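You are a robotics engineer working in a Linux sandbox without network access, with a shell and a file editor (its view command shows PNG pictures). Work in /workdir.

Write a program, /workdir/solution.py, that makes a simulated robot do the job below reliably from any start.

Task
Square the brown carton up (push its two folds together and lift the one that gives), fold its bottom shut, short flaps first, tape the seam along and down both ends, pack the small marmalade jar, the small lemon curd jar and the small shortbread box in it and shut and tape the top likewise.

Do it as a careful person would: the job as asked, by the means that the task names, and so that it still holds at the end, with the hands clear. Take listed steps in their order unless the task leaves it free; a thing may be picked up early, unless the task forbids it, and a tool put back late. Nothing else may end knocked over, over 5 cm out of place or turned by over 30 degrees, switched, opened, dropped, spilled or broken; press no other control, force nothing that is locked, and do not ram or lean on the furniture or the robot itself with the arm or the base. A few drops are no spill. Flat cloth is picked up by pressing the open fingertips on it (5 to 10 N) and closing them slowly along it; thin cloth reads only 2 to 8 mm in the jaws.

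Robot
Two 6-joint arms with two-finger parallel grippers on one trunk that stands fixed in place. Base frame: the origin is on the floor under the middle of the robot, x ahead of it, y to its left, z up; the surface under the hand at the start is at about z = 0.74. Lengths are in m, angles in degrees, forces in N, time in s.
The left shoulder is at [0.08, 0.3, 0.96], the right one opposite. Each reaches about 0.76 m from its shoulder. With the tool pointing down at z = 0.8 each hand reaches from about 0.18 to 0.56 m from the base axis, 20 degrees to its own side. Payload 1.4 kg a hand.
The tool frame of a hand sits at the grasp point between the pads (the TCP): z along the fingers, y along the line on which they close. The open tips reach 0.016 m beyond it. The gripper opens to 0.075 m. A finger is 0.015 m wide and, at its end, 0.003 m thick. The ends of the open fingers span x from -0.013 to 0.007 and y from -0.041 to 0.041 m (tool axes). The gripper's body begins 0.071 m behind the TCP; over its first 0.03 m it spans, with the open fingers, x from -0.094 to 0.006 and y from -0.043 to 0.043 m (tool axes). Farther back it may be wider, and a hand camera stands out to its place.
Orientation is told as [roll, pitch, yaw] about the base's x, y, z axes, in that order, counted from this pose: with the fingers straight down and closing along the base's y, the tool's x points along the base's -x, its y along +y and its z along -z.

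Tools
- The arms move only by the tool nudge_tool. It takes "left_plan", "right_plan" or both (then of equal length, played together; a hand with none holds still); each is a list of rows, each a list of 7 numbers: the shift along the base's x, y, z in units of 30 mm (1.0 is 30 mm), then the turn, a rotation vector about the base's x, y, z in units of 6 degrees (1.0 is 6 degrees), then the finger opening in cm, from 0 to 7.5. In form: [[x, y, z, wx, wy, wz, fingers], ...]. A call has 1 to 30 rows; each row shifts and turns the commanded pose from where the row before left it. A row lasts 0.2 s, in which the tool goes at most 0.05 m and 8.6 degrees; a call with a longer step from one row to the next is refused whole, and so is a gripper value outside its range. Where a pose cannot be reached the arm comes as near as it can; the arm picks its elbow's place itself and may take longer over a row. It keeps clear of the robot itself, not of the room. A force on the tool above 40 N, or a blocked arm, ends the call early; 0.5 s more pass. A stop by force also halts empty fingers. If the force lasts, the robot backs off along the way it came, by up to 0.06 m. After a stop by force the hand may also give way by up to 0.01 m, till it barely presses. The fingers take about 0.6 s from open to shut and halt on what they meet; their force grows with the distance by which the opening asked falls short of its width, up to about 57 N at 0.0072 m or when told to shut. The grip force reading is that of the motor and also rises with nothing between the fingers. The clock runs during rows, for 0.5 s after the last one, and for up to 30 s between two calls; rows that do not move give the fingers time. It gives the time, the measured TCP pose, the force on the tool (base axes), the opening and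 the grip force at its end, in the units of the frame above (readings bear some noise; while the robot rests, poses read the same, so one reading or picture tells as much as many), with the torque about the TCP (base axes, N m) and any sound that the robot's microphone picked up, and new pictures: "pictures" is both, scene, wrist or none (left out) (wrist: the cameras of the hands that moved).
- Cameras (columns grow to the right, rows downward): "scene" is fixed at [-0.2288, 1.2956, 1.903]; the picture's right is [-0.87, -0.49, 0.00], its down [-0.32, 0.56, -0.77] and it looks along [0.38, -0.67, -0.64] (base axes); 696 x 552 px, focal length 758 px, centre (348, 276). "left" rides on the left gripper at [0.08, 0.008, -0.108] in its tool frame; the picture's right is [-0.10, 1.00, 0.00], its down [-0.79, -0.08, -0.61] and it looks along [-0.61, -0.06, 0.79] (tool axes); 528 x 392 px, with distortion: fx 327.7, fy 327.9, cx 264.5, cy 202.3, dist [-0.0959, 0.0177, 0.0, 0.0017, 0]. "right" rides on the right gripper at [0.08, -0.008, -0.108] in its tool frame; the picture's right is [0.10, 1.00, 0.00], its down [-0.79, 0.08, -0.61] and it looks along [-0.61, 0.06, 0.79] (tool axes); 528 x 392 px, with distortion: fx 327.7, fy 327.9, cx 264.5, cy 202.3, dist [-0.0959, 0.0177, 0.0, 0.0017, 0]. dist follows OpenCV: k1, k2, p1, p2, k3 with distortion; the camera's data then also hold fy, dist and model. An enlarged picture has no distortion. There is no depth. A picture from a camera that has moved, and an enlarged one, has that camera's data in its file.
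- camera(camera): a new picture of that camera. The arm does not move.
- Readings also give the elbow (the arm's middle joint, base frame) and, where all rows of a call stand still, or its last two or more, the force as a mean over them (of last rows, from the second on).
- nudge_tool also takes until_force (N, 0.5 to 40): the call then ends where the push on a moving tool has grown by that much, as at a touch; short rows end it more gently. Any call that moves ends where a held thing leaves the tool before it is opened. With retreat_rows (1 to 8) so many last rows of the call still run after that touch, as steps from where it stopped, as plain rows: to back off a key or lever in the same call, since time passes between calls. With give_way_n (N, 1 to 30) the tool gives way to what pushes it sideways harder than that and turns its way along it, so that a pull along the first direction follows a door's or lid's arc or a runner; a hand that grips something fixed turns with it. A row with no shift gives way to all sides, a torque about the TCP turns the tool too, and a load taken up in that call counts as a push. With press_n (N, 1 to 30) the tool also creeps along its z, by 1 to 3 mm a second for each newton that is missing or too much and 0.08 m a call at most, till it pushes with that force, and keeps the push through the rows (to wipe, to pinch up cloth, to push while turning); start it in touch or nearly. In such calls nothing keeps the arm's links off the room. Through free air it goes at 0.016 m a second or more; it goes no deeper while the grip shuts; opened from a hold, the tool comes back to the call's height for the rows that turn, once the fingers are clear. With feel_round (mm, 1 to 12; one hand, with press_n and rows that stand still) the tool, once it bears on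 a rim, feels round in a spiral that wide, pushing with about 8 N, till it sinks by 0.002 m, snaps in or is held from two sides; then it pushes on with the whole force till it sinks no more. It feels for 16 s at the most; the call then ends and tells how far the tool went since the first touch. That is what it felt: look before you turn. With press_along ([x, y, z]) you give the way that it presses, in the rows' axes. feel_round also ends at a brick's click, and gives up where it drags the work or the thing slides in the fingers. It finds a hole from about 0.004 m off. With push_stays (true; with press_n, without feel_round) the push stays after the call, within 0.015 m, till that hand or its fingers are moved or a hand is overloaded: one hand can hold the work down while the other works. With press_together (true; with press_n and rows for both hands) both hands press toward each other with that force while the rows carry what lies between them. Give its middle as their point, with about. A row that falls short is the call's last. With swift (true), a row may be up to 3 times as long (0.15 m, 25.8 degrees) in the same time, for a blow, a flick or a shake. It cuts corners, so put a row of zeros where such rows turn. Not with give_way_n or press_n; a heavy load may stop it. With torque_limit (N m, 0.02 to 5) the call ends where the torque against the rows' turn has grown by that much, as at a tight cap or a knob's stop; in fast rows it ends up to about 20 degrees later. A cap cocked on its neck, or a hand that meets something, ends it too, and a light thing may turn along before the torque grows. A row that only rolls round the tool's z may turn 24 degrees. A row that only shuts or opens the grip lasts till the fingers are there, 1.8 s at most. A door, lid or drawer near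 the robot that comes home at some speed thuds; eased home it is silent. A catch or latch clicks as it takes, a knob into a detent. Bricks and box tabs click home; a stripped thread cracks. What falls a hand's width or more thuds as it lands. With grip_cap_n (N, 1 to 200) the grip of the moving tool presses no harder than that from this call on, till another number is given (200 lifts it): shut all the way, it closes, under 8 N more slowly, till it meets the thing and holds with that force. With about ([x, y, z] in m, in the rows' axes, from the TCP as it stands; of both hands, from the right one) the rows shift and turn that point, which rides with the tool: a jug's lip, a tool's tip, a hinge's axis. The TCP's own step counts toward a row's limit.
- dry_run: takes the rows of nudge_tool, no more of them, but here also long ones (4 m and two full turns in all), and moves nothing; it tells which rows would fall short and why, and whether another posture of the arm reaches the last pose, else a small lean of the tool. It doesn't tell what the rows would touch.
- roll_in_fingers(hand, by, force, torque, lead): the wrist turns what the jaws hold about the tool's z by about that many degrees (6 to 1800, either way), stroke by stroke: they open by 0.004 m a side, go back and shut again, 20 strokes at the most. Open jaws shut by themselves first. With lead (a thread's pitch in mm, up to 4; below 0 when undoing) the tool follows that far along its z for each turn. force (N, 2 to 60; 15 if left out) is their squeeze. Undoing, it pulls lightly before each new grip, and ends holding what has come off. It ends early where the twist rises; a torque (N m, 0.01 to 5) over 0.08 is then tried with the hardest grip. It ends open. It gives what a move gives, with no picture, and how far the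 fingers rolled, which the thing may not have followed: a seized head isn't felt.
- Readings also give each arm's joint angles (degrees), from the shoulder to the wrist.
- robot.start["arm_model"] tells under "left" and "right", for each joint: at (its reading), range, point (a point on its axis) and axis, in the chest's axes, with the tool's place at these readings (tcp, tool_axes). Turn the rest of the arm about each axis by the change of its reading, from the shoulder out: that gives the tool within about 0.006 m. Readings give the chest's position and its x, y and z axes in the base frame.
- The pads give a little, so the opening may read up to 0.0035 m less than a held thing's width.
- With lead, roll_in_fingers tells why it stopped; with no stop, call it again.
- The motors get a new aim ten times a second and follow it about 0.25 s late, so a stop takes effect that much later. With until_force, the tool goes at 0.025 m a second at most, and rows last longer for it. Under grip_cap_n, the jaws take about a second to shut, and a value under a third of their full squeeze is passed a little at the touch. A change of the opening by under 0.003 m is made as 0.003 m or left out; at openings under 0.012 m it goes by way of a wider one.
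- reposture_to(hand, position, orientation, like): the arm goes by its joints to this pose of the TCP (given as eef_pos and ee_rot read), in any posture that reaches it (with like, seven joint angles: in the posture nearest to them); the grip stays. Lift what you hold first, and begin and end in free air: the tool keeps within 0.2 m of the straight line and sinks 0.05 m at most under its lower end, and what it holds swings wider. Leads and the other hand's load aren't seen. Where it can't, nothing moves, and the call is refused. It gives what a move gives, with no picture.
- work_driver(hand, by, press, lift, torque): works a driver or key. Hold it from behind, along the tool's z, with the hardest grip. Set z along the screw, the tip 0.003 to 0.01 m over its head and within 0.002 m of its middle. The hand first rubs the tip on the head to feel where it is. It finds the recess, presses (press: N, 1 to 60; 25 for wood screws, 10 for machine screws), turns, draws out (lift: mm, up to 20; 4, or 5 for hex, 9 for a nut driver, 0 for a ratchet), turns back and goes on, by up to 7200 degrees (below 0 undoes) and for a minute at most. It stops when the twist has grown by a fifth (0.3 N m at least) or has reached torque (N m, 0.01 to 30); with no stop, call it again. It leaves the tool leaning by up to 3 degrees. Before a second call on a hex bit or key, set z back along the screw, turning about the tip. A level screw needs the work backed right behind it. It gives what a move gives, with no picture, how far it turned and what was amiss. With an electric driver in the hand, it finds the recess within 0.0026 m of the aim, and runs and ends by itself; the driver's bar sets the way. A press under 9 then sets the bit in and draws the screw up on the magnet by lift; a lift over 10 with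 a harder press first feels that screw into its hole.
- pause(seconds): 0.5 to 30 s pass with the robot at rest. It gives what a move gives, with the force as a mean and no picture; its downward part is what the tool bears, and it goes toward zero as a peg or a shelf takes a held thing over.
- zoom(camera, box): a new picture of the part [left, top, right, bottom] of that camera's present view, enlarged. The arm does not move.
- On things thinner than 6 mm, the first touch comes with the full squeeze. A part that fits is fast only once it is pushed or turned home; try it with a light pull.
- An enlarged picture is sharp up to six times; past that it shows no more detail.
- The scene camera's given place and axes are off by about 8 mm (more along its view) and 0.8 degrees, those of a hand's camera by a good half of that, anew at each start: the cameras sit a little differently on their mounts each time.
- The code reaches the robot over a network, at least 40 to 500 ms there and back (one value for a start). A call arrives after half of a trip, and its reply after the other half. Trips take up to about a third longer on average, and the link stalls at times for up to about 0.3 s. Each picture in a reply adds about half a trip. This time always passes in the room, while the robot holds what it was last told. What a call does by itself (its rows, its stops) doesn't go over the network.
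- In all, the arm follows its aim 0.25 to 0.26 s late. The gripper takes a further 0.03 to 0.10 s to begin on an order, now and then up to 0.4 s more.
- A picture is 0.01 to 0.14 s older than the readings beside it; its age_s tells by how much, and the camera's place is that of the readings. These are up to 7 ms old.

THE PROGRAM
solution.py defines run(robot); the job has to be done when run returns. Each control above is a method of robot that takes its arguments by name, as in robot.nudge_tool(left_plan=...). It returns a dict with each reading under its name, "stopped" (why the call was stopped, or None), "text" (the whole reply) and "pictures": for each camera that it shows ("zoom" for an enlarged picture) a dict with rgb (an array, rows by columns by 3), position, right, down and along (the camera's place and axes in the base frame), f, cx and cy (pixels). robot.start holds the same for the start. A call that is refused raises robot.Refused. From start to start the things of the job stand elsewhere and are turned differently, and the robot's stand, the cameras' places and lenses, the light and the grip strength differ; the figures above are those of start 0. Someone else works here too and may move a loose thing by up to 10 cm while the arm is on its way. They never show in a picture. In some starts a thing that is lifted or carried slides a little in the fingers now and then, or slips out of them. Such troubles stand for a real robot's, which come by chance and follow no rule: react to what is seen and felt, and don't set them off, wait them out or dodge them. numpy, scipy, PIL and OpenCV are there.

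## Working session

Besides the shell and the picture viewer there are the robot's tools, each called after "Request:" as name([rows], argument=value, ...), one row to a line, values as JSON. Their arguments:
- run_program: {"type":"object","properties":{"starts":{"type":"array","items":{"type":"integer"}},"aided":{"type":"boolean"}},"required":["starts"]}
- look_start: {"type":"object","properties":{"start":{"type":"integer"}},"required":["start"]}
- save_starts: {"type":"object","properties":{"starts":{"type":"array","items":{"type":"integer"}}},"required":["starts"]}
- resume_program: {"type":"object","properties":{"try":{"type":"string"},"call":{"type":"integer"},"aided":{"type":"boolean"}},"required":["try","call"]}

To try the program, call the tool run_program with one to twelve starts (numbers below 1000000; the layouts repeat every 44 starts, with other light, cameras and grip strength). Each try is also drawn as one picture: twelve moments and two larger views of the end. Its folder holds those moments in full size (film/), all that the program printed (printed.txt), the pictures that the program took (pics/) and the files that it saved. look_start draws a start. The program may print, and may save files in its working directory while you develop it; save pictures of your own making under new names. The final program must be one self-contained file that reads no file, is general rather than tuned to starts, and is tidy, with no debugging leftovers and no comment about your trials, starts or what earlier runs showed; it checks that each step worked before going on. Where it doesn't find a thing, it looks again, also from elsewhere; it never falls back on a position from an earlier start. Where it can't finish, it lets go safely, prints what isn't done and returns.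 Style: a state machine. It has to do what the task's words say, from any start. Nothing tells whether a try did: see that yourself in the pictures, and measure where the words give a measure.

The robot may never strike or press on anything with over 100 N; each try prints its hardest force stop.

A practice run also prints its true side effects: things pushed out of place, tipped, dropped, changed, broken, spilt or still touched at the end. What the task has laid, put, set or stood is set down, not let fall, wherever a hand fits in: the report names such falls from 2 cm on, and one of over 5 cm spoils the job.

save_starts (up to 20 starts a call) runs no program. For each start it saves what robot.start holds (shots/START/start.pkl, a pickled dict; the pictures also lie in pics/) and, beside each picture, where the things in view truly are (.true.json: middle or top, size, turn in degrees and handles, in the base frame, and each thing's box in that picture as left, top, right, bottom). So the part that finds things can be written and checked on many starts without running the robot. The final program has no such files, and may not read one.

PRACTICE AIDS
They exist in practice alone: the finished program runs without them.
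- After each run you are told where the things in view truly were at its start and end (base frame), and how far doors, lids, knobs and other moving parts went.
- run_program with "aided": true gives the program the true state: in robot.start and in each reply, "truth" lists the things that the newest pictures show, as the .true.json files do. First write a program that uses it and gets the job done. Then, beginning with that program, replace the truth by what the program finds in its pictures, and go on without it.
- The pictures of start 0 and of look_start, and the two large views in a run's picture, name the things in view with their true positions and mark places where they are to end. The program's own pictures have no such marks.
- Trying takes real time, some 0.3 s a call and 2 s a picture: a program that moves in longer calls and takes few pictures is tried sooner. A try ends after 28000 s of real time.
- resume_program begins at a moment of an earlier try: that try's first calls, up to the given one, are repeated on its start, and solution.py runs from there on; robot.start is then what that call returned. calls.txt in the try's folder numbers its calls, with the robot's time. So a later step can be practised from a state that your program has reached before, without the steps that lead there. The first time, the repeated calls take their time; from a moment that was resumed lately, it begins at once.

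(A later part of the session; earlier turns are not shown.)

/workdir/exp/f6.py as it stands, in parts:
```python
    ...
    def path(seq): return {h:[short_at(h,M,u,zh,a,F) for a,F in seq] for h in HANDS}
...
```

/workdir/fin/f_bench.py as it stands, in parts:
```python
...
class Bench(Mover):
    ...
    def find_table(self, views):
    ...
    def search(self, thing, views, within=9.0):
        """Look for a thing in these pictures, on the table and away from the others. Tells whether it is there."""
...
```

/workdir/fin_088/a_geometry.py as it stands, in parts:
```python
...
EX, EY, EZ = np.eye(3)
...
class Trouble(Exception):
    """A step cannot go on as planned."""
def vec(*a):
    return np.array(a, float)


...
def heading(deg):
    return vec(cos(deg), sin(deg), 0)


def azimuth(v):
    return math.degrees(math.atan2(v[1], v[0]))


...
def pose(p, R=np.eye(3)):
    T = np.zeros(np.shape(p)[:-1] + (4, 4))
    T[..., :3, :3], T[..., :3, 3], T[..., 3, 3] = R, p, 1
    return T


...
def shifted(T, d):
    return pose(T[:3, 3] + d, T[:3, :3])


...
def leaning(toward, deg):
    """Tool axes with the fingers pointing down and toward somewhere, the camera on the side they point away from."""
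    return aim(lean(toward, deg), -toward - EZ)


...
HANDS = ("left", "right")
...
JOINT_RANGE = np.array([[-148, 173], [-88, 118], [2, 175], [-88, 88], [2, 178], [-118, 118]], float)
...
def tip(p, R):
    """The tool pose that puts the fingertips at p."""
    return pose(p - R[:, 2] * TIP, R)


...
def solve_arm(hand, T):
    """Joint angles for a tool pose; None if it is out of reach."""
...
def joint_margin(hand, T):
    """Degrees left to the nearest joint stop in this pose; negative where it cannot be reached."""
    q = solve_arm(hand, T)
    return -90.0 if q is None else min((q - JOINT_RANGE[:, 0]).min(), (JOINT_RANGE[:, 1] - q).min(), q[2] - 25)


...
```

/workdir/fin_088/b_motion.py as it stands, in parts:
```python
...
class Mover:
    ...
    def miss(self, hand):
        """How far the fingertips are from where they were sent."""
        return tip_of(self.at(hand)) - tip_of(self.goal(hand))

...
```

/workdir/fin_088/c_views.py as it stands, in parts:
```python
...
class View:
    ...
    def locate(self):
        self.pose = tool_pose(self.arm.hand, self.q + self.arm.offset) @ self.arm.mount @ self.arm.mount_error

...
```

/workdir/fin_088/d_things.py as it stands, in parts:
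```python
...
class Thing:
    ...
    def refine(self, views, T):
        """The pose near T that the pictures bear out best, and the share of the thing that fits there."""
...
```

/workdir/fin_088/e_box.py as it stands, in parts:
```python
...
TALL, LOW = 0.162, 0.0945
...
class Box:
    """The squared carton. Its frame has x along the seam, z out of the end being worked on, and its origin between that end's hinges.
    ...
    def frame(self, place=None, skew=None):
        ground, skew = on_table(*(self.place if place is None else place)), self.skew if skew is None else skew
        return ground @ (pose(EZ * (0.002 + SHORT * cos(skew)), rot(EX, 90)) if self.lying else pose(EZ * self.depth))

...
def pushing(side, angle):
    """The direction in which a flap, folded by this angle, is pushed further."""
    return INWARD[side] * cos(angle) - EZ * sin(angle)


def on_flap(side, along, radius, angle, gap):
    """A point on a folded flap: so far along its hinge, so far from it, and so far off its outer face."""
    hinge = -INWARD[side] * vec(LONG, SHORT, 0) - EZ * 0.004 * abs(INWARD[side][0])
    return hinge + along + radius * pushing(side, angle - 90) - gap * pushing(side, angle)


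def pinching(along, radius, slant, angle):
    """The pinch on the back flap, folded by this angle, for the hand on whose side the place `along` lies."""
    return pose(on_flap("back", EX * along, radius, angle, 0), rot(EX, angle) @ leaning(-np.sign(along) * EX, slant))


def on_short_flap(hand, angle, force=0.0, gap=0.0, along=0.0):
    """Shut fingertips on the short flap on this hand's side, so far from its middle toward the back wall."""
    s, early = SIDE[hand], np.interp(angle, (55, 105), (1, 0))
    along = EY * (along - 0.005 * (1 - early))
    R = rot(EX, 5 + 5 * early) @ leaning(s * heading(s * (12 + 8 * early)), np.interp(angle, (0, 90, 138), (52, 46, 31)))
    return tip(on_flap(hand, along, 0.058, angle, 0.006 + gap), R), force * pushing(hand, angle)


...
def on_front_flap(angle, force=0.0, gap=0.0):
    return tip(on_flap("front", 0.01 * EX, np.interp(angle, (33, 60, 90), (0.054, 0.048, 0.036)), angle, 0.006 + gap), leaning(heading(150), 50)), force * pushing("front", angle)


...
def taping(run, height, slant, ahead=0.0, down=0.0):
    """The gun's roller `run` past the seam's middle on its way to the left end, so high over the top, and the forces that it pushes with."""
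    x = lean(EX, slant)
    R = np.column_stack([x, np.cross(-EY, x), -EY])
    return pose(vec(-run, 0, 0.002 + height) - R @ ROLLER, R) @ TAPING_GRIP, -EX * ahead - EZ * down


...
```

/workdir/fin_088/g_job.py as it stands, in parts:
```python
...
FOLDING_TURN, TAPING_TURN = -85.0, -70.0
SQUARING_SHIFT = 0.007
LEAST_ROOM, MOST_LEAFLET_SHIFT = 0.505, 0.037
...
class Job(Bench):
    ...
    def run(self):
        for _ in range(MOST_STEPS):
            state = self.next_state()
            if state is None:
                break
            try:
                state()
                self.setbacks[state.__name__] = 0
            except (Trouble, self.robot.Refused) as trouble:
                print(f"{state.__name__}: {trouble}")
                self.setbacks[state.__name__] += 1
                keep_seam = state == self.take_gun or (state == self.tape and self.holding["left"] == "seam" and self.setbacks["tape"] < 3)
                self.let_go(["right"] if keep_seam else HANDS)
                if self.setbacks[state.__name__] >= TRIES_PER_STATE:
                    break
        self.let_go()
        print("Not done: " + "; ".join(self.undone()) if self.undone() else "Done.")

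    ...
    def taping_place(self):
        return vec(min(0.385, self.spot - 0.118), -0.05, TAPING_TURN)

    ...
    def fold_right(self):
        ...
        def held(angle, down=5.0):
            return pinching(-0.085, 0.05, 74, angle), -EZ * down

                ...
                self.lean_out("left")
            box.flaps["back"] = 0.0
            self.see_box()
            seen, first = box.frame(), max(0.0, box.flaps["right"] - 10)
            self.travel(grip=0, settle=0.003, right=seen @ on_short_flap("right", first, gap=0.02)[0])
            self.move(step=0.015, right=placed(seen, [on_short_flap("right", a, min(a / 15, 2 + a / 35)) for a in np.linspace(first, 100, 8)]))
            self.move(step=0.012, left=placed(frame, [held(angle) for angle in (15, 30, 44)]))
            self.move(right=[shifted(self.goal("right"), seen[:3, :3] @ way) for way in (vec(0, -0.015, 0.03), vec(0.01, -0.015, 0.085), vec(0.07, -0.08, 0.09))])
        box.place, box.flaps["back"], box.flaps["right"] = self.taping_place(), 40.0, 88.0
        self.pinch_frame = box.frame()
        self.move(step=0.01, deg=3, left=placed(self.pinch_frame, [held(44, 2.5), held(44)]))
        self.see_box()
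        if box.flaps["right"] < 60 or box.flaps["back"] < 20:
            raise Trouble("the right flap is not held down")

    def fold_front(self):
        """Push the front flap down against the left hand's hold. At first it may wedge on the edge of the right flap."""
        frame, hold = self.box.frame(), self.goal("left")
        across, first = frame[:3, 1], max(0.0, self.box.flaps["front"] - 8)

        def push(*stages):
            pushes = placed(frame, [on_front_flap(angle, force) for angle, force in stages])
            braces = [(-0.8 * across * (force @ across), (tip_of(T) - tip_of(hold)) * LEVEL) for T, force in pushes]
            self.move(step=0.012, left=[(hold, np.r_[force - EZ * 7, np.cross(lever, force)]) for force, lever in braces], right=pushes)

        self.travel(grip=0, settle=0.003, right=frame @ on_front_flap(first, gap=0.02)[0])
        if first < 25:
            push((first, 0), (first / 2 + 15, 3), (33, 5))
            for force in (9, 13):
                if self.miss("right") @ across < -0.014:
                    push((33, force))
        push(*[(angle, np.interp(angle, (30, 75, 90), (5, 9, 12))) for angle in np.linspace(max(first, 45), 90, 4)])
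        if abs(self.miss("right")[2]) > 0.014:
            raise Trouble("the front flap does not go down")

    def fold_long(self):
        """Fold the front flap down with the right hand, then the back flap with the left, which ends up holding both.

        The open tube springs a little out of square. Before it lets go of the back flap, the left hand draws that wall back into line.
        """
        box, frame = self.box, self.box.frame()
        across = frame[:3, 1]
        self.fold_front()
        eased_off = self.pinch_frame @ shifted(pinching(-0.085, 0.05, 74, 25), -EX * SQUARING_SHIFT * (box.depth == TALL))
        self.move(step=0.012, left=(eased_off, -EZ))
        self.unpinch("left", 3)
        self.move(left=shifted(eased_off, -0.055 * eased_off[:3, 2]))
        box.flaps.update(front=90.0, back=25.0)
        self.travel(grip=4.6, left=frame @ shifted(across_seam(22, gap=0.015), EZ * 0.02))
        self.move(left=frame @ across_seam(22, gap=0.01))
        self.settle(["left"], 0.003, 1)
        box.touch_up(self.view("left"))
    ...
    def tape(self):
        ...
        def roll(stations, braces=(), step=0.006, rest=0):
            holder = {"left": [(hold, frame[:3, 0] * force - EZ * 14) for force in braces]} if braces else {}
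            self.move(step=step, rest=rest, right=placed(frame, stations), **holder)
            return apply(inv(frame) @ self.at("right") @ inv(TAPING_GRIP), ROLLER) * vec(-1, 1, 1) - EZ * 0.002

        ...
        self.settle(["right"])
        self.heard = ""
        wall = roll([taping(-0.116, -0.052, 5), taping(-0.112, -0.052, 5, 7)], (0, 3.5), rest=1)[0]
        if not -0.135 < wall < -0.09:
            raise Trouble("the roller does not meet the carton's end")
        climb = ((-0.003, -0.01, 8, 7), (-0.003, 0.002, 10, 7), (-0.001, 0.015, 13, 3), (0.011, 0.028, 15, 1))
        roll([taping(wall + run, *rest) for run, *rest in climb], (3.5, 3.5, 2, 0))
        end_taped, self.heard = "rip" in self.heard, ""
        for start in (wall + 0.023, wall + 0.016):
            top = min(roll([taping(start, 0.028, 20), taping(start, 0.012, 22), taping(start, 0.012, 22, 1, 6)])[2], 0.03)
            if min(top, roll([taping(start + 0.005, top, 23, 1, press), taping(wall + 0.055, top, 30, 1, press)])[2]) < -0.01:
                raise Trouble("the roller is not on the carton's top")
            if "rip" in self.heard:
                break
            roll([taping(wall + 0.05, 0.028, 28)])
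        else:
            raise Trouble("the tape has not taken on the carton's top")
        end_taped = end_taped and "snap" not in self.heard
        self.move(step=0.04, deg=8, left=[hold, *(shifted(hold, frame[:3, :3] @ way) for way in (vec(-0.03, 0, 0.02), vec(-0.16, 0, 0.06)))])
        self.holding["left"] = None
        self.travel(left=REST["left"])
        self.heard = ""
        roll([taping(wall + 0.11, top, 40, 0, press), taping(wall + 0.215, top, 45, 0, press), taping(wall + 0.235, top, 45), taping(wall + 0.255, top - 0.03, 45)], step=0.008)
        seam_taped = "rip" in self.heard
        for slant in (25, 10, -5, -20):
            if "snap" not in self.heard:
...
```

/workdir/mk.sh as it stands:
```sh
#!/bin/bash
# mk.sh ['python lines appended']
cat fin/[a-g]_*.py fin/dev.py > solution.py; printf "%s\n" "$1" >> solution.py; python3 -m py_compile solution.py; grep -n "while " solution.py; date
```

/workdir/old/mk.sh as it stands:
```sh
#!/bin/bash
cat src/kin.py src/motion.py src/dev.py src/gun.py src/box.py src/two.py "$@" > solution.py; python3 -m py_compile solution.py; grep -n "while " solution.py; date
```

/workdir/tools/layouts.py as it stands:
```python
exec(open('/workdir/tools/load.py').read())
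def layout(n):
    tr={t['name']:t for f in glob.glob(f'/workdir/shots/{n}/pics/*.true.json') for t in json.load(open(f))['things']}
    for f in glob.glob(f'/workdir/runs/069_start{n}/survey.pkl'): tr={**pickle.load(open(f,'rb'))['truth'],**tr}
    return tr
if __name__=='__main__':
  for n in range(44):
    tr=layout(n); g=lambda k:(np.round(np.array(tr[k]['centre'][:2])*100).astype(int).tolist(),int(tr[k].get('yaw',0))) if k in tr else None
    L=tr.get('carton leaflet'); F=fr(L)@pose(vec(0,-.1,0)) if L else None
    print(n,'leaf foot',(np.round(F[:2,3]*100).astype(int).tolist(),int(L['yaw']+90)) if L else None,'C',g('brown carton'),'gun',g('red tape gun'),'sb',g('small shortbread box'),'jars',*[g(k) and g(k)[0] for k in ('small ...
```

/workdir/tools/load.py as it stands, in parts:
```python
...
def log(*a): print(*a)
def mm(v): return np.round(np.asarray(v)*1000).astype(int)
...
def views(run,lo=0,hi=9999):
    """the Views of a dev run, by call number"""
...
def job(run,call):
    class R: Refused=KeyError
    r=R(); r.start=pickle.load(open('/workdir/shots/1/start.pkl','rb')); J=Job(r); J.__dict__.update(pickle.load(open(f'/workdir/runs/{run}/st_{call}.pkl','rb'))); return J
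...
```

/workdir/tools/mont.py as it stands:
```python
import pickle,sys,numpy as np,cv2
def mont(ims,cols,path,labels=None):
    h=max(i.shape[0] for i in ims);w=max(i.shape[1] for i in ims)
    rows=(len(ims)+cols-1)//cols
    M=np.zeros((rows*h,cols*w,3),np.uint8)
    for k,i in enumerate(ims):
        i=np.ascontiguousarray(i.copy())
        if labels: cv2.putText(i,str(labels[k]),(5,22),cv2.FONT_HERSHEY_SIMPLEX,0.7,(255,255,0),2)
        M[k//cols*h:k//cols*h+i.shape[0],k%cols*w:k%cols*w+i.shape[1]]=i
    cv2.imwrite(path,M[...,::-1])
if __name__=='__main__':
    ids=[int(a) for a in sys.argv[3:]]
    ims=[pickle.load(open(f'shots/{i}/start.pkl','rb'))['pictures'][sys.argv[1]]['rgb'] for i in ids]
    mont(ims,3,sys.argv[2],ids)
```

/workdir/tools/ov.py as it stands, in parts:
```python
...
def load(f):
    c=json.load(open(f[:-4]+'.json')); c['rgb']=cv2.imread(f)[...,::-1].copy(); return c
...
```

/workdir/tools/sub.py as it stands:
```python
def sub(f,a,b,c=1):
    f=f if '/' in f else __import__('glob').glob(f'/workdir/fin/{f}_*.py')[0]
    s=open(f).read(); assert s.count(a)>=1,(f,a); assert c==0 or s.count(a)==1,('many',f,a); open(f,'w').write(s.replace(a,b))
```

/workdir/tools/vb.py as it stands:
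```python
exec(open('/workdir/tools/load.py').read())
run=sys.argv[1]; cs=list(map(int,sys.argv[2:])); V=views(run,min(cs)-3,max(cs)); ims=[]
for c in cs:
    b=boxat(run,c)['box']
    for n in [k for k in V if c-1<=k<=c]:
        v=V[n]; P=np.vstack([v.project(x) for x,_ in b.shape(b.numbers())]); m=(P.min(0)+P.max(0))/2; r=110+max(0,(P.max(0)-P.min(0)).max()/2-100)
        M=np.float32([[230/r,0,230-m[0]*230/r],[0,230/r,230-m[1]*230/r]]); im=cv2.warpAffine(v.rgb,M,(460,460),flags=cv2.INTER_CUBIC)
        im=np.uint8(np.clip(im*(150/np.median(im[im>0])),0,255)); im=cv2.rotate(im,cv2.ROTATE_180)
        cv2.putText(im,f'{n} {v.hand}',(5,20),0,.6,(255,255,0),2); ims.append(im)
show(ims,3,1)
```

```bash
cd /workdir && cat > tools/sv.py <<'EOF'
exec(open('/workdir/tools/load.py').read())
for run in sys.argv[1:]:
    c=min(int(os.path.basename(f)[3:-4]) for f in glob.glob(f'/workdir/runs/{run}/st_*.pkl') if 'st_0.' not in f)
    V=list(views(run,0,c).values()); J=job(run,c); t0=vec(-0.03,-0.1)
    for a in J.arms.values(): a.tint=t0
    for th in (J.flat,J.leaflet,J.gun,*J.items): th.pose=None
    for v in V: v.arm=J.arms[v.hand]; v.locate()
    J.find_table(V)
    print(run,'tint',[(a.tint-t0).round(3) for a in J.arms.values()],J.edges.ravel())
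    for th in (J.flat,J.leaflet,J.gun,*J.items):
        ok=J.search(th,V); print('  ',th.name,ok, ok and (mm(th.pose[:2,3]),round(azimuth(th.pose[:3,0])),round(th.refine(V,th.pose)[1],2),[round(th.refine([v for v in V if v.hand==h],th.pose)[1],2) for h in HANDS]))
EOF
python3 tools/sv.py 089_start49 & python3 tools/sv.py 089_start63; wait
python3 - <<'EOF'
import glob,cv2,numpy as np
R=[]
for d in sorted(glob.glob('/workdir/shots/*')):
    for h in ('left','right'):
        im=cv2.imread(f'{d}/pics/000_{h}.png')
        if im is None: continue
        im=im[...,::-1].astype(float); p=im[335:380,150:420].reshape(-1,3); l=np.log(np.median(p,0)+4)
        g=cv2.cvtColor(im.astype(np.uint8),cv2.COLOR_RGB2GRAY).astype(float); noise=np.median(np.abs(cv2.Laplacian(g,-1)))
        R.append((l[0]-l[1],l[2]-l[1],np.median(p),np.median(im[:200]),(im.max(2)>250).mean(),noise,int(d.split('/')[-1]),h=='left'))
R=np.array(R); np.set_printoptions(precision=2,suppress=True,linewidth=160)
print(np.percentile(R[:,:6],(0,5,25,50,75,95,100),axis=0))
m=np.median(R[:,:2],0); print(R[np.argsort(-np.abs(R[:,:2]-m).max(1))[:10]])
EOF
```

```text
089_start63 tint [array([ 0.01 , -0.021]), array([ 0.01 , -0.006])] [ 0.14 -0.64  0.83  0.64]
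   carton True (array([365,  81]), 79, 0.94, [0.96, 0.9])
   leaflet True (array([601, -33]), -2, 0.9, [0.89, 0.91])
   tape gun True (array([ 429, -365]), 9, 0.89, [0.87, 0.85])
   shortbread box True (array([ 255, -132]), 30, 0.58, [0.59, 0.6])
   lemon curd jar True (array([414, 385]), 0, 0.77, [0.81, 0.69])
   marmalade jar True (array([222, 247]), 0, 0.81, [0.0, 0.81])
089_start49 tint [array([-0.223,  0.125]), array([-0.039,  0.041])] [ 0.25 -0.67  0.93  0.58]
   carton True (array([388, -37]), 72, 0.89, [0.88, 0.91])
   leaflet True (array([704,  18]), -8, 0.8, [0.82, 0.86])
   tape gun True (array([ 580, -451]), 0, 0.63, [0.61, 0.64])
   shortbread box True (array([ 534, -324]), 7, 0.71, [0.67, 0.73])
   lemon curd jar True (array([606, 205]), 0, 0.41, [0.41, 0.15])
   marmalade jar True (array([417, 288]), 0, 0.48, [0.57, 0.23])
[[ -0.11  -0.27  37.    77.     0.     2.  ]
 [ -0.05  -0.12  45.75  90.     0.     2.  ]
 [ -0.01  -0.04  61.   104.     0.     2.  ]
 [  0.01  -0.01  68.   114.     0.     3.  ]
 [  0.05   0.01  79.25 127.     0.     4.  ]
 [  0.12   0.04  94.   149.     0.     5.  ]
 [  0.32   0.06 119.   169.     0.     6.  ]]
[[   0.32   -0.27   88.    112.      0.      3.      5.      0.  ]
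 [   0.16   -0.24   88.    108.      0.      3.     18.      0.  ]
 [   0.23   -0.17  119.    133.      0.      5.      8.      1.  ]
 [   0.16   -0.23   87.    104.      0.      5.      1.      0.  ]
 [   0.22   -0.19   75.    138.      0.      3.   1000.      1.  ]
 [   0.22   -0.12   68.    116.      0.      4.      4.      0.  ]
 [   0.06   -0.21   77.     98.      0.      2.      0.      0.  ]
 [  -0.11    0.06   60.    104.      0.      3.   1003.      0.  ]
 [   0.12   -0.08   62.     99.      0.      3.   1008.      0.  ]
 [  -0.09    0.05   54.    112.      0.      3.   1003.      1.  ]]
```

```bash
cd /workdir && cat > /tmp/s.py <<'EOF'
exec(open('/workdir/tools/load.py').read())
print(JOINT_RANGE)
for depth in (TALL,LOW):
  for x in (.385,.352):
    for y,yaw in ((-.05,-70),(-.05,-85),(-.05,-55),(0,-70),(-.1,-70)):
      row=[]
      for slant in (60,74,85):
        F=Box((x,y,yaw),depth,False).frame()
        row.append([int(joint_margin('left',F@pinching(-0.085,0.05,slant,a))) for a in (0,44,52,60,68)])
      print(depth,x,y,yaw,row)
F=Box((.385,-.05,-70),LOW,False).frame()
for a in (0,44,52,60): print(solve_arm('left',F@pinching(-0.085,0.05,74,a)).round())
EOF
python3 /tmp/s.py; sed -n '/^class Arm/,/^class Mover/p' fin/b_motion.py | head -150
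```

```text
[[-148.  173.]
 [ -88.  118.]
 [   2.  175.]
 [ -88.   88.]
 [   2.  178.]
 [-118.  118.]]
0.162 0.385 -0.05 -70 [[48, 27, 23, 20, 16], [39, 22, 18, 14, 3], [32, 13, 7, 1, -5]]
0.162 0.385 -0.05 -85 [[36, 34, 29, 24, 19], [24, 32, 28, 21, 11], [18, 22, 16, 10, 4]]
0.162 0.385 -0.05 -55 [[43, 26, 24, 22, 20], [29, 17, 15, 12, 3], [22, 9, 3, -2, -9]]
0.162 0.385 0 -70 [[42, 21, 17, 12, 9], [31, 17, 13, 10, 0], [26, 13, 6, 0, -8]]
0.162 0.385 -0.1 -70 [[53, 35, 31, 28, 20], [46, 28, 25, 17, 8], [31, 15, 10, 4, 0]]
0.162 0.352 -0.05 -70 [[49, 22, 18, 15, 12], [36, 15, 12, 10, 0], [28, 10, 4, -3, -10]]
0.162 0.352 -0.05 -85 [[37, 28, 22, 18, 14], [25, 25, 21, 18, 6], [19, 19, 12, 5, -1]]
0.162 0.352 -0.05 -55 [[37, 23, 20, 18, 17], [23, 12, 11, 10, 0], [15, 7, 0, -6, -14]]
0.162 0.352 0 -70 [[43, 16, 11, 7, 4], [32, 10, 7, 4, -4], [25, 9, 2, -6, -15]]
0.162 0.352 -0.1 -70 [[53, 30, 27, 24, 19], [40, 23, 20, 14, 5], [29, 12, 7, 1, -5]]
0.0945 0.385 -0.05 -70 [[48, 22, 18, 6, -6], [38, 9, 0, -9, -18], [14, -8, -13, -19, -25]]
0.0945 0.385 -0.05 -85 [[36, 30, 25, 11, -1], [24, 22, 12, 2, -7], [18, 5, 0, -6, -11]]
0.0945 0.385 -0.05 -55 [[35, 21, 21, 10, 0], [24, 4, -3, -11, -19], [2, -16, -21, -26, -31]]
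0.0945 0.385 0 -70 [[42, 16, 13, 0, -15], [31, 7, -3, -14, -25], [16, -11, -17, -24, -30]]
0.0945 0.385 -0.1 -70 [[53, 31, 23, 13, 2], [42, 12, 5, -2, -10], [15, -3, -8, -13, -17]]
0.0945 0.352 -0.05 -70 [[40, 17, 14, 2, -11], [30, 4, -6, -16, -26], [9, -15, -21, -27, -33]]
0.0945 0.352 -0.05 -85 [[37, 23, 19, 6, -8], [25, 17, 6, -4, -15], [19, 0, -6, -13, -19]]
0.0945 0.352 -0.05 -55 [[28, 17, 17, 9, -2], [17, 0, -8, -16, -24], [-2, -23, -29, -34, -38]]
0.0945 0.352 0 -70 [[38, 9, 6, -6, -23], [28, 1, -11, -24, -36], [10, -19, -27, -35, -41]]
0.0945 0.352 -0.1 -70 [[45, 25, 21, 10, -1], [35, 8, 0, -7, -15], [10, -9, -14, -19, -24]]
[ 19.  21. 137. -43.  41. -19.]
[ 32.  26. 155. -79.  64. -51.]
[ 34.  32. 157. -88.  67. -57.]
[ 36.  39. 157. -97.  70. -64.]
class Arm:
    """One arm: where it is wanted, what it was told, and how far each joint must be led against its friction and give."""

    def __init__(self, hand, start):
        self.hand = hand
        self.grip = min(7.5, round(start[hand + "_gripper_width"] * 100, 1))
        self.bias, self.lag, self.way = np.zeros(6), JOINT_LAG.copy(), np.zeros(6)
        self.offset, self.mount_error, self.tint = np.zeros(6), np.eye(4), vec(-0.03, -0.1)
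        self.mount = inv(read_pose(start, hand)) @ camera_pose(start["pictures"][hand])
        self.told = read_pose(start, hand)
        self.carry()
        self.forget(start)

    def carry(self, balls=(), weight=0.0, centre=0 * EZ, working_point=TIP * EZ):
        """Note what the hand holds, in the tool frame; with nothing given, it is empty."""
        self.held, self.load, self.load_point, self.push_point = balls, weight, centre, working_point

    def forget(self, reply):
        """Start afresh from where the arm stands."""
        self.goal = self.place(reply)
        self.q = self.joints(self.goal)
        self.way, self.trim, self.run, self.push = np.zeros((4, 6))

    def joints(self, T):
        q = solve_arm(self.hand, T)
        if q is None:
            raise Trouble(f"the {self.hand} hand cannot reach {np.round(T[:3, 3], 3)}")
        return q

    def slack(self, q):
        """How far weight and play put the links from what the motors read."""
        return JOINT_FLEX * weight_torque(self.hand, q) - JOINT_PLAY * self.way

    def place(self, reply):
        """Where the tool truly is at these readings."""
        q = self.joints(read_pose(reply, self.hand))
        return tool_pose(self.hand, q + self.offset + self.slack(q))

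    def balls(self, q=None):
        return arm_balls(self.hand, self.q if q is None else q, self.grip / 100, self.held)

    def order(self):
        R, weight = self.goal[:3, :3], self.load * EZ
        wrench = self.push + np.r_[weight, np.cross(R @ self.push_point, self.push[:3]) + np.cross(R @ self.load_point, weight)]
        give = np.degrees(jacobian(self.hand, self.q).T @ wrench / JOINT_STIFFNESS)
        q = self.q - self.offset - self.slack(self.q) + self.bias + self.way * self.lag + self.trim + give
        return tool_pose(self.hand, np.clip(q, JOINT_RANGE[:, 0] + 0.5, JOINT_RANGE[:, 1] - 0.5))

    def head_for(self, T, push):
        """The order that brings the arm one step on, to T, pushing there with the given force."""
        q = self.joints(T)
        step = q - self.q
        self.run = np.where(self.run * step >= 0, self.run + step, step)
        flips = (np.abs(self.run) > 0.15) & (np.sign(self.run) != self.way)
        self.way = np.where(flips, np.sign(self.run), self.way)
        self.trim[flips] = 0
        self.q, self.goal, self.push = q, T, push
        return self.order()

    def learn(self, T):
        """Take in how a move through free air ended."""
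        short = np.clip(self.q - self.joints(T), -2, 2)
        went = np.abs(self.run) > 2.0
        self.bias += np.where(went, 0.35 * short, 0)
        self.lag = np.clip(self.lag + np.where(went, 0.25 * short * self.way, 0), 0.5 * JOINT_LAG, 1.8 * JOINT_LAG)

    def correct(self, T):
        """The order that takes up what is left between T and the goal."""
        short = np.clip(self.q - self.joints(T), -4, 4)
        off = np.abs(short) > 0.12
        back = off & (np.sign(short) != self.way)
        self.way = np.where(back, np.sign(short), self.way)
        afresh = back | (WRIST_CREEP > 0) & (self.trim == 0)
        self.trim = np.where(afresh, -WRIST_CREEP * self.way * self.lag, self.trim + 0.8 * off * short)
        self.run = np.where(back, 0, self.run)
        return self.order()


def between_balls(a, b):
    """For each of the balls a, its gap to the nearest of the balls b."""
    return (norm(a[0][..., None, :] - b[0][..., None, :, :], axis=-1) - b[1]).min(-1) - a[1]


def room_around(balls, blocks, other=None):
    """For each ball, its gap to the table, the trunk, the blocks and the other arm's balls."""
    centres, radii = balls
    gaps = np.minimum(distance_to(TRUNK + blocks, centres), centres[..., 2] - TABLE) - radii
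    return gaps if other is None else np.minimum(gaps, between_balls(balls, other) - 0.012)


def rows_between(hand, a, b):
    """Joint angles on the straight way from a to b, a row's travel apart."""
    T = tool_pose(hand, np.linspace(a, b, 7))
    n = max(1, math.ceil(6 * max(max(d / 0.04, turn / 7.6) for d, turn in map(apart, T, T[1:]))))
    return np.linspace(a, b, n + 1)[1:]


def route(arm, end, blocks, other):
    """Joint angles, row by row, that take the arm to `end` clear of the blocks and the other arm."""
    hand, ends = arm.hand, np.array([arm.q, end])
    at_ends = arm.balls(ends)
    room_at_ends = room_around(at_ends, blocks, other)
    nodes = list(ends)
    for T in tool_pose(hand, ends):
        back, aside = -T[:3, 2], EY * SIDE[hand]
        for shift in (EZ * 0.04, EZ * 0.09, EZ * 0.16, back * 0.05, back * 0.08 + EZ * 0.06, aside * 0.06, aside * 0.1 + EZ * 0.06):
            U = eased(hand, shifted(T, shift))
            nodes += [solve_arm(hand, U)] if joint_margin(hand, U) > 2 else []
    dice = np.random.default_rng(0)
    spread = ends[0] + dice.random((40, 1)) * (end - ends[0]) + dice.normal(vec(-5, -8, -8, 0, 0, 0), vec(15, 12, 15, 20, 15, 25), (40, 6))
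    nodes = np.vstack([nodes, np.clip(spread, JOINT_RANGE[:, 0] + vec(9, 9, 28, 6, 25, 6), JOINT_RANGE[:, 1] - vec(9, 9, 9, 6, 25, 6))])

    def clear(q, margin):
        balls = arm.balls(q)
        moved = norm(balls[0][:, None] - at_ends[0], axis=-1)
        needed = np.minimum(margin, (room_at_ends + moved * margin * 8 - 0.003).min(1))
        return (room_around(balls, blocks, other) >= needed).all(1)

    for margin in (CLEARANCE, CLEARANCE / 3):
        usable = clear(nodes, margin)
        cost = (norm((nodes[:, None] - nodes) * vec(1.5, 1.5, 1.3, 1, 1, 0.8), axis=-1) + 8) * np.outer(usable, usable)
        checked = set()
        for _ in range(150):
            before, path = dijkstra(cost, indices=1, return_predecessors=True)[1], [0]
            if before[0] < 0:
                break
            for _ in nodes:
                path += [before[path[-1]]] if path[-1] != 1 else []
            for a, b in set(zip(path, path[1:])) - checked:
                checked.add((a, b))
                if not clear(np.linspace(nodes[a], nodes[b], 3 + int(cost[a, b] / 3.5)), margin).all():
                    cost[a, b] = cost[b, a] = 0
                    break
            else:
                return np.vstack([rows_between(hand, nodes[a], nodes[b]) for a, b in zip(path, path[1:])])
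    raise Trouble(f"the {hand} hand finds no free way")


def placed(frame, path):
    """A station or a list of stations, given in a frame, in the base frame."""
    if isinstance(path, list):
        return [placed(frame, station) for station in path]
    if isinstance(path, tuple):
        return frame @ path[0], (np.reshape(path[1], (-1, 3)) @ frame[:3, :3].T).ravel(), *path[2:]
    return frame @ path


class Mover:
```

```bash
cd /workdir && cat > /tmp/e4.py <<'EOF'
exec(open('/workdir/tools/sub.py').read())
sub('e','''    return tip(on_flap("front", 0.01 * EX, np.interp(angle, (33, 60, 90), (0.054, 0.048, 0.036)), angle, 0.006 + gap), leaning(heading(150), 50)), force * pushing("front", angle)
''','''    along, radius = np.interp(angle, (55, 90), (-0.02, 0.01)), np.interp(angle, (33, 60, 90), (0.054, 0.048, 0.036))
    return tip(on_flap("front", along * EX, radius, angle, 0.006 + gap), leaning(heading(150), 50)), force * pushing("front", angle)
''')
sub('e','''def on_short_flap(''','''def holding_back(angle):
    """The left hand's pinch on the back flap."""
    return pinching(-0.085, 0.05, 60, angle)


def on_short_flap(''')
sub('g','return pinching(-0.085, 0.05, 74, angle), -EZ * down','return holding_back(angle), -EZ * down')
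sub('g','self.taping_place(), 40.0, 88.0','self.taping_place(), 52.0, 88.0')
sub('g','[held(44, 2.5), held(44)]','[held(46, 2.5), held(54)]')
sub('g','shifted(pinching(-0.085, 0.05, 74, 25), ','shifted(holding_back(25), ')
sub('g','SQUARING_SHIFT = 0.007','SQUARING_SHIFT = 0.01')
sub('g','''            push((first, 0), (first / 2 + 15, 3), (33, 5))
            for force in (9, 13):
                if self.miss("right") @ across < -0.014:
                    push((33, force))
        push(*[(angle, np.interp(angle, (30, 75, 90), (5, 9, 12))) for angle in np.linspace(max(first, 45), 90, 4)])
''','''            push((first, 0), (first / 2 + 15, 3), (33, 5), (33, 8), (33, 11))
            for force in (14, 17, 20):
                if self.miss("right") @ across < 0.008:
                    push((33, force))
        push(*[(angle, np.interp(angle, (50, 75, 90), (8, 9, 12))) for angle in np.linspace(max(first, 50), 90, 4)])
''')
sub('g','At first it may wedge on the edge of the right flap.','It may wedge on the short flaps\' edges at first, till the tube gives.')
sub('g','''        for start in (wall + 0.023, wall + 0.016):
            top = min(roll([taping(start, 0.028, 20), taping(start, 0.012, 22), taping(start, 0.012, 22, 1, 6)])[2], 0.03)
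            if min(top, roll([taping(start + 0.005, top, 23, 1, press), taping(wall + 0.055, top, 30, 1, press)])[2]) < -0.01:
                raise Trouble("the roller is not on the carton's top")
            if "rip" in self.heard:
                break
            roll([taping(wall + 0.05, 0.028, 28)])
        else:
            raise Trouble("the tape has not taken on the carton's top")
''','''        top = min(roll([taping(wall + 0.025, 0.028, 20), taping(wall + 0.025, 0.012, 22), taping(wall + 0.025, 0.012, 22, 1, 6)])[2], 0.03)
        if min(top, roll([taping(wall + 0.03, top, 23, 1, press), taping(wall + 0.058, top, 30, 1, press)])[2]) < -0.01:
            raise Trouble("the roller is not on the carton's top")
        if "rip" not in self.heard:
            raise Trouble("the tape has not taken on the carton's top")
''')
sub('g','self.setbacks["tape"] < 3','self.setbacks["tape"] % 2')
EOF
python3 /tmp/e4.py; (python3 tools/fj.py 36 | tail -12 | cut -c1-250) & (python3 tools/fj.py 14 | tail -12 | cut -c1-250); wait
for r in 083_start36 083_start34 083_start22 083_start42 089_start55 089_start75 089_start63; do echo "--- $r"; awk '/^== .* tape$/{f=1;n=0;s=""} f&&/tape:[0-9]*<<mod/&&/ R\[/{n++; if(n>=2&&n<=5){match($0,/R\[[^]]*\]/); a=substr($0,RSTART,RLENGTH); r=gsub(/rip/,"rip"); sn=gsub(/snap/,"snap"); s=s" | "a" rip"r" snap"sn} if(n==5){print $1,s;f=0}}' runs/$r/log.txt | tr -d ' '; done
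```

```text
== start 14
   push_leaflet 11s None l leaflet -22 row6/9 b2 [574 171 786]@push_leaflet:1442 r leaflet -22 row6/9 b16 [511 -35 786]@push_leaflet:1442 l leaflet -16 row0/2 b0 [568 173 782]@push_leaflet:1443 r leaflet -16 row0/2 b14 [504 -33 782]@push_leaflet:1443
   stand_up 16s [  0.37   0.   -85.  ] r trunk -6 row12/13 b10 [164 -42 890]@stand_up:1577
Done.
14 spot 0.49 t 887 calls 370 pics 98 cpu 17 
== start 36
   push_leaflet 11s None l leaflet -22 row6/9 b2 [529 138 786]@push_leaflet:1442 r leaflet -22 row8/9 b2 [480 -97 786]@push_leaflet:1442 l leaflet -16 row0/2 b0 [523 140 782]@push_leaflet:1443 r leaflet -16 row0/2 b14 [464 -99 782]@push_leaflet:1443
   stand_up 16s [  0.36   0.   -85.  ] r trunk -13 row12/13 b6 [157 -32 883]@stand_up:1577 r trunk -6 row0/4 b10 [155 -40 892]@stand_up:1578
Done.
36 spot 0.47 t 877 calls 371 pics 98 cpu 17 
--- 083_start36
c203|R[0,3,3]rip1snap0|R[0,-2,0]rip2snap0|R[-1,-1,-8]rip0snap0|R[0,-3,-1]rip2snap0
c260|R[-1,5,1]rip0snap0|R[0,0,-1]rip2snap0|R[1,2,-3]rip1snap0|R[2,1,-1]rip1snap0
c464|R[-1,5,7]rip0snap0|R[-1,-5,1]rip2snap0|R[-1,-3,-4]rip1snap0|R[1,-5,0]rip1snap0
c532|R[-1,4,-3]rip1snap0|R[0,-2,3]rip3snap1|R[0,0,-1]rip1snap0|R[2,-2,0]rip1snap0
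--- 083_start34
c236|R[0,-1,1]rip0snap0|R[1,-2,1]rip2snap0|R[-1,0,5]rip0snap0|R[0,0,-1]rip2snap0
c293|R[-2,6,2]rip0snap0|R[1,1,1]rip2snap0|R[1,2,1]rip1snap0|R[2,0,-2]rip1snap0
c545|R[-1,0,-2]rip1snap0|R[0,-4,1]rip3snap1|R[1,-2,5]rip0snap0|R[1,-4,-2]rip0snap0
c618|R[-2,4,4]rip1snap0|R[0,-3,-2]rip2snap1|R[1,-2,0]rip1snap0|R[1,-4,-4]rip1snap0
c691|R[-2,6,5]rip1snap0|R[-1,-1,1]rip2snap0|R[-2,0,-4]rip0snap0|R[0,0,-2]rip2snap0
--- 083_start22
c193|R[-1,2,-6]rip0snap0|R[2,-1,5]rip2snap0|R[0,0,-5]rip1snap0|R[1,1,0]rip1snap0
c253|R[0,3,0]rip0snap0|R[1,-1,5]rip2snap0|R[0,1,-3]rip1snap0|R[-1,1,0]rip1snap0
c423|R[1,3,-5]rip1snap0|R[-1,0,3]rip2snap1|R[-2,2,-2]rip1snap0|R[-3,2,-1]rip2snap0
c489|R[3,-2,7]rip1snap0|R[0,-3,3]rip1snap0|R[1,0,0]rip1snap0|R[0,-3,-1]rip2snap0
--- 083_start42
c248|R[1,1,4]rip1snap0|R[2,-2,1]rip2snap0|R[1,0,-6]rip0snap0|R[2,1,-1]rip2snap0
c307|R[3,-3,0]rip0snap0|R[2,-2,-2]rip2snap0|R[2,-2,-5]rip1snap0|R[3,-2,-1]rip1snap0
c478|R[1,0,4]rip1snap0|R[1,-4,-1]rip2snap0|R[-1,-2,-6]rip0snap0|R[0,-6,-2]rip2snap0
c552|R[1,2,7]rip1snap0|R[1,-1,2]rip2snap0|R[0,-2,-5]rip0snap0|R[1,1,0]rip2snap0
--- 089_start55
c173|R[0,-1,-1]rip0snap0|R[-3,5,2]rip2snap0|R[-1,0,-4]rip1snap0|R[-2,1,0]rip1snap0
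c238|R[-1,4,1]rip1snap0|R[-3,5,-1]rip2snap0|R[0,1,-9]rip0snap0|R[1,-1,0]rip2snap0
c417|R[-1,0,-2]rip1snap0|R[-2,1,2]rip2snap1|R[0,-3,-7]rip0snap0|R[1,-6,-1]rip2snap0
c492|R[0,3,-2]rip2snap1|R[-4,9,-3]rip2snap1|R[-3,3,-9]rip1snap0|R[-2,3,0]rip1snap0
--- 089_start75
c236|R[-2,5,0]rip0snap0|R[-3,2,-4]rip2snap0|R[0,-1,2]rip1snap0|R[0,-1,-4]rip2snap0
c294|R[0,5,0]rip0snap0|R[0,5,-1]rip2snap0|R[1,1,2]rip0snap0|R[2,0,-3]rip2snap0
c480|R[2,5,7]rip1snap0|R[0,2,5]rip2snap0|R[1,-2,-2]rip0snap0|R[1,-1,-3]rip1snap0
c537|R[-1,0,-2]rip1snap0|R[-2,6,0]rip2snap1|R[-1,-1,-3]rip0snap0|R[-1,-1,-3]rip2snap0
--- 089_start63
c221|R[-1,3,2]rip0snap0|R[-1,3,-1]rip2snap0|R[1,1,0]rip0snap0|R[1,1,-1]rip0snap0
c246|R[-1,4,-1]rip0snap0|R[-1,3,-5]rip2snap0|R[0,0,0]rip0snap0|R[2,-1,-3]rip0snap0
c273|R[0,4,3]rip0snap0|R[-3,7,2]rip0snap0|R[-1,2,2]rip0snap0|R[-1,1,-3]rip0snap0
c340|R[0,1,5]rip1snap0|R[-2,6,0]rip1snap0|R[-2,2,-4]rip1snap0|R[-1,0,-3]rip2snap0
c397|R[-1,5,3]rip0snap0|R[-2,5,4]rip2snap0|R[-2,1,-2]rip1snap0|R[0,0,-1]rip2snap0
```

```bash
cd /workdir && ./mk.sh 'RESUME=("089_start63",129); UNTIL=lambda s,n: n=="steer" or s.before>1'
```

```text
885:    It is TALL while it stands on its unfolded top flaps and LOW once its bottom is shut. Lying, it has its back wall uppermost.
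1777:        """Lay a strip up the right end and along the seam while the left hand holds the carton, and cut it beyond the left end."""
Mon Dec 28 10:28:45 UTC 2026
```

Request:
resume_program(try="089_start63", call=129, aided=true)

```text
start 63: the program ran to its end; ended at 321 s after 59 calls; force stops 0; side effects: none; picture: runs/091_start63/film.png
truly, at the start (base frame, m): brown carton middle [0.388, 0.148, 0.742], turned -102.0 degrees; small marmalade jar middle [0.229, 0.238, 0.771], turned 144.0 degrees; brown carton inside top [0.349, 0.156, 0.813], turned -102.0 degrees; small lemon curd jar middle [0.42, 0.381, 0.771], turned 175.0 degrees; small shortbread box middle [0.263, -0.132, 0.76], turned 28.0 degrees; brown carton back bottom flap middle [0.28, 0.028, 0.751], turned to 0.0 degrees (shut 90.0, open 0.0); brown carton back wall middle [0.359, 0.011, 0.751], turned to 178.0 degrees (shut 90.0, open 0.0); brown carton left bottom flap middle [0.318, 0.194, 0.748], turned to 0.0 degrees (shut 90.0, open 0.0); brown carton back top flap middle [0.439, -0.005, 0.751], turned to 0.0 degrees (shut 90.0, open 0.0); brown carton front bottom flap middle [0.308, 0.165, 0.742], turned to 0.0 degrees (shut 90.0, open 0.0); brown carton left wall middle [0.394, 0.178, 0.748], turned to 2.0 degrees (shut 90.0, open 0.0); brown carton front top flap middle [0.467, 0.132, 0.742], turned to 0.0 degrees (shut 90.0, open 0.0); brown carton left top flap middle [0.47, 0.162, 0.748], turned to 0.0 degrees (shut 90.0, open 0.0); red tape gun middle [0.437, -0.366, 0.769], turned 9.0 degrees; carton leaflet middle [0.705, -0.037, 0.873], turned -91.0 degrees
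truly, at the end (base frame, m): brown carton middle [0.313, -0.066, 0.856], turned -67.0 degrees; small marmalade jar middle [0.254, 0.361, 0.771], turned 144.0 degrees; brown carton inside top [0.379, -0.038, 0.896], turned -67.0 degrees; small lemon curd jar middle [0.42, 0.381, 0.771], turned 175.0 degrees; small shortbread box middle [0.26, -0.489, 0.76], turned -60.0 degrees; red tape gun middle [0.367, -0.412, 0.769], turned 71.0 degrees; brown carton right wall middle [0.42, -0.132, 0.856], turned to 88.7 degrees (shut 90.0, open 0.0); brown carton right bottom flap middle [0.407, -0.1, 0.901], turned to 85.6 degrees (shut 90.0, open 0.0); brown carton front bottom flap middle [0.312, -0.066, 0.937], turned to -1.3 degrees (shut 90.0, open 0.0); brown carton right top flap middle [0.42, -0.132, 0.779], turned to 1.2 degrees (shut 90.0, open 0.0); brown carton left wall middle [0.34, 0.055, 0.856], turned to 88.7 degrees (shut 90.0, open 0.0); brown carton front top flap middle [0.308, -0.068, 0.775], turned to -9.5 degrees (shut 90.0, open 0.0); brown carton left bottom flap middle [0.353, 0.022, 0.898], turned to 89.9 degrees (shut 90.0, open 0.0); brown carton left top flap middle [0.34, 0.055, 0.779], turned to -0.0 degrees (shut 90.0, open 0.0); brown carton back bottom flap middle [0.432, -0.018, 0.934], turned to 25.7 degrees (shut 90.0, open 0.0); brown carton back wall middle [0.446, -0.012, 0.856], turned to 91.3 degrees (shut 90.0, open 0.0)
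truly, parts that move: brown carton back bottom flap turns from 90 (shut) to 0 (open) degrees: 0 at the start, -19.7 to 53.8 on the way, 25.7 at the end; brown carton back wall turns from 90 (shut) to 0 (open) degrees: 178 at the start, 45 to 178 on the way, 91.3 at the end; brown carton left bottom flap turns from 90 (shut) to 0 (open) degrees: 0 at the start, 0 to 169.6 on the way, 89.9 at the end; brown carton back top flap turns from 90 (shut) to 0 (open) degrees: 0 at the start, -3.5 to 3.7 on the way, 0.4 at the end; brown carton front bottom flap turns from 90 (shut) to 0 (open) degrees: 0 at the start, -1.9 to 6.6 on the way, -1.3 at the end; brown carton left wall turns from 90 (shut) to 0 (open) degrees: 2 at the start, 2 to 135 on the way, 88.7 at the end; brown carton front top flap turns from 90 (shut) to 0 (open) degrees: 0 at the start, -22.4 to 3.1 on the way, -9.5 at the end; brown carton left top flap turns from 90 (shut) to 0 (open) degrees: 0 at the start, 0 to 0 on the way, -0 at the end
fold_long: the back flap does not go down
fold_right: the right flap is not held down
stopped in take_stock
```

```bash
cd /workdir && cat > tools/sl.sh <<'EOF'
#!/bin/bash
cut -c1-260 runs/$1/log.txt | grep -v "travel:\|set_down\|release\|lift:\|settle\|unpinch\|fingers\|FIND" | sed 's/<<module>:74//; s/ | no truth//; s/push:[0-9]*<//; s/true M.*wall/wall/'
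EOF
chmod +x tools/sl.sh; tools/sl.sh $(ls runs | tail -1)
```

```text
== c129 t206 real240 fold_right
   c133 t211 fold_right:1685 L[-3, -2, 1] a1 f[1, 2, 3] w50 
   c135 t214 fold_right:1690 L[1, -2, 0] a1 f[-3, 1, 6] w2 
  BOX c136 exp[353, 1][-86, 4, 99, 0, 3, 0] est[352, 13][-88, 1, 90, 2, 3, 0]  sc[0.98] 2s | wall 87.3 {'l': 90.4, 'r': 0.0, 'f': -1.4, 'b': 1.2}
   c138 t220 fold_right:1697 R[5, -3, -2] a2 f[-3, -1, 2] w0 
   c139 t222 fold_right:1698 L[2, 3, 1] a1 f[5, 1, 7] w2 
   c140 t224 fold_right:1699 R[2, 3, 3] a1 f[4, 4, 3] w0 
   c141 t227 fold_right:1702 L[-3, -6, 8] a4 f[-1, 7, 20] w3 
  BOX c143 exp[385, -50][-70, 1, 90, 88, 3, 52] est[384, -28][-60, -1, 90, 94, 3, 50]  sc[0.95] 6s | wall 87.2 {'l': 90.3, 'r': 88.6, 'f': -0.7, 'b': 48.1}
== c143 t229 real286 fold_long
   c145 t235 fold_front:1719 L[5, 8, 1] a4 f[7, 6, 15] w3 R[-2, -5, -7] a1 f[-15, -6, 2] w0 
   c146 t236 fold_front:1722 L[5, 7, 1] a4 f[9, 8, 18] w3 R[-2, -5, -7] a1 f[-16, -10, 4] w0 
   c147 t237 fold_front:1722 L[5, 6, 1] a4 f[11, 9, 16] w3 R[-1, -5, -9] a1 f[-17, -10, 5] w0 
   c148 t238 fold_front:1722 L[4, 5, 1] a4 f[12, 9, 16] w3 R[-1, -5, -9] a1 f[-19, -11, 7] w0 
   c149 t240 fold_front:1723 L[14, 20, -2] a7 f[4, 2, 12] w2 R[-22, 16, 5] a5 f[-10, 6, 17] w0 
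   c150 t243 fold_long:1736 L[20, 15, 4] a6 f[-2, 1, -1] w3 
   c153 t246 fold_long:1738 L[4, -5, 5] a2 f[4, -5, 1] w30 
   c155 t250 fold_long:1741 L[-3, 1, -2] a1 f[0, 2, 4] w46 
  TOUCH [0. 0. 0. 0. 0. 0. 0. 0.]
   c158 t255 fold_long:1748 L[3, 14, -19] a5 f[10, 0, 12] w44 R[-10, 8, 3] a5 f[-6, 0, 15] w0 
!! TROUBLE fold_long the back flap does not go down ['fold_long:1750']
   c160 t263 rise:1963<let_go:1944 L[7, 3, -4] a3 f[0, 1, -5] w46 
== c161 t267 real351 take_stock
  BOX c167 exp[384, -28][-60, -1, 90, 94, 90, 25] est[397, 15][-49, 0, 90, 99, 2, 22]  sc[0.92, 0.93, 0.92] 15s | wall 91.5 {'l': 90.5, 'r': 79.4, 'f': -0.7, 'b': 24.6}
== c167 t273 real366 fold_right
   c170 t282 fold_right:1685 L[1, 0, 0] a0 f[-5, 5, -1] w50 
   c172 t288 fold_right:1690 L[9, 1, 3] a3 f[-9, -1, 0] w3 
  BOX c174 exp[370, 0][-85, 0, 90, 99, 2, 0] est[372, 14][-89, 0, 90, 108, 14, 0]  sc[0.98] 4s | wall 89.3 {'l': 90.4, 'r': 64.8, 'f': -0.7, 'b': 5.3}
   c178 t298 fold_right:1697 R[-6, -10, -12] a3 f[-7, -2, 1] w0 
   c179 t300 fold_right:1698 L[0, -2, 1] a1 f[6, -1, 4] w2 
   c180 t302 fold_right:1699 R[1, -1, -2] a0 f[3, 4, 3] w0 
   c181 t305 fold_right:1702 L[0, -3, 0] a1 f[1, 1, 11] w3 
  BOX c183 exp[385, -50][-70, 0, 90, 88, 14, 52] est[384, -39][-72, -1, 90, 42, 6, 52]  sc[0.98] 6s | wall 88.8 {'l': 90.3, 'r': 87.9, 'f': -0.8, 'b': 53.7}
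!! TROUBLE fold_right the right flap is not held down ['fold_right:1705']
   c187 t316 rise:1963<let_go:1944 L[6, -1, 5] a2 f[1, 0, -6] w60 
== c188 t321 real446 take_stock
== end 446
```

```bash
cd /workdir && ls runs/091_start63/film runs/091_start63/pics; cat exp/l4.py; python3 tools/vb.py 091_start63 136 143
```

```text
runs/091_start63/film:
00_0s.png
01_19s.png
02_44s.png
03_70s.png
04_88s.png
05_110s.png
06_130s.png
07_156s.png
08_185s.png
09_229s.png
10_280s.png
11_321s.png

runs/091_start63/pics:
157_right.json
157_right.png
164_right.json
164_right.png
173_right.json
173_right.png
188_left.json
188_left.png
195_left.json
195_left.png
196_right.json
196_right.png
198_left.json
198_left.png
199_right.json
199_right.png
207_right.json
207_right.png
217_right.json
217_right.png
RESUME = ("077_start14", 338)
UNTIL = lambda s, name: s.robot.calls > 338
_mv = Mover.move
def _snap(s, tag):
    ims = []
    for h in HANDS:
        v = s.view(h); im = v.rgb[..., ::-1].astype(np.uint8).copy()
        b = copy.deepcopy(s.box)
        for face, _ in b.shape(b.numbers()):
            p = v.project(face[[0, 1, 3, 2]]) if hasattr(v, "project") else None
            if p is not None: cv2.polylines(im, [np.round(np.asarray(p[0] if isinstance(p, tuple) else p)[:, :2]).astype(np.int32)], True, (0, 255, 0), 1)
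        ims.append(im)
    cv2.imwrite(f"z_{s.robot.calls}_{tag}.png", np.vstack(ims)); log("  SNAP", tag, s.true_box())
def _move(s, *a, **k):
    who = sys._getframe(1).f_code.co_name
    if who == "fold_long" and isinstance(k.get("left"), list) and len(k["left"]) == 7 and len(k.get("right", ())) == 6:
        _snap(s, "pre")
        for i in ((0, 1, 2), (3,), (4,), (5, 6)):
            _mv(s, step=0.012, left=[k["left"][j] for j in i], right=[k["right"][min(j, 5)] for j in i]); _snap(s, f"s{i[-1]}")
        raise Stop
    else:
        _mv(s, *a, **k)
Mover.move = _move
```

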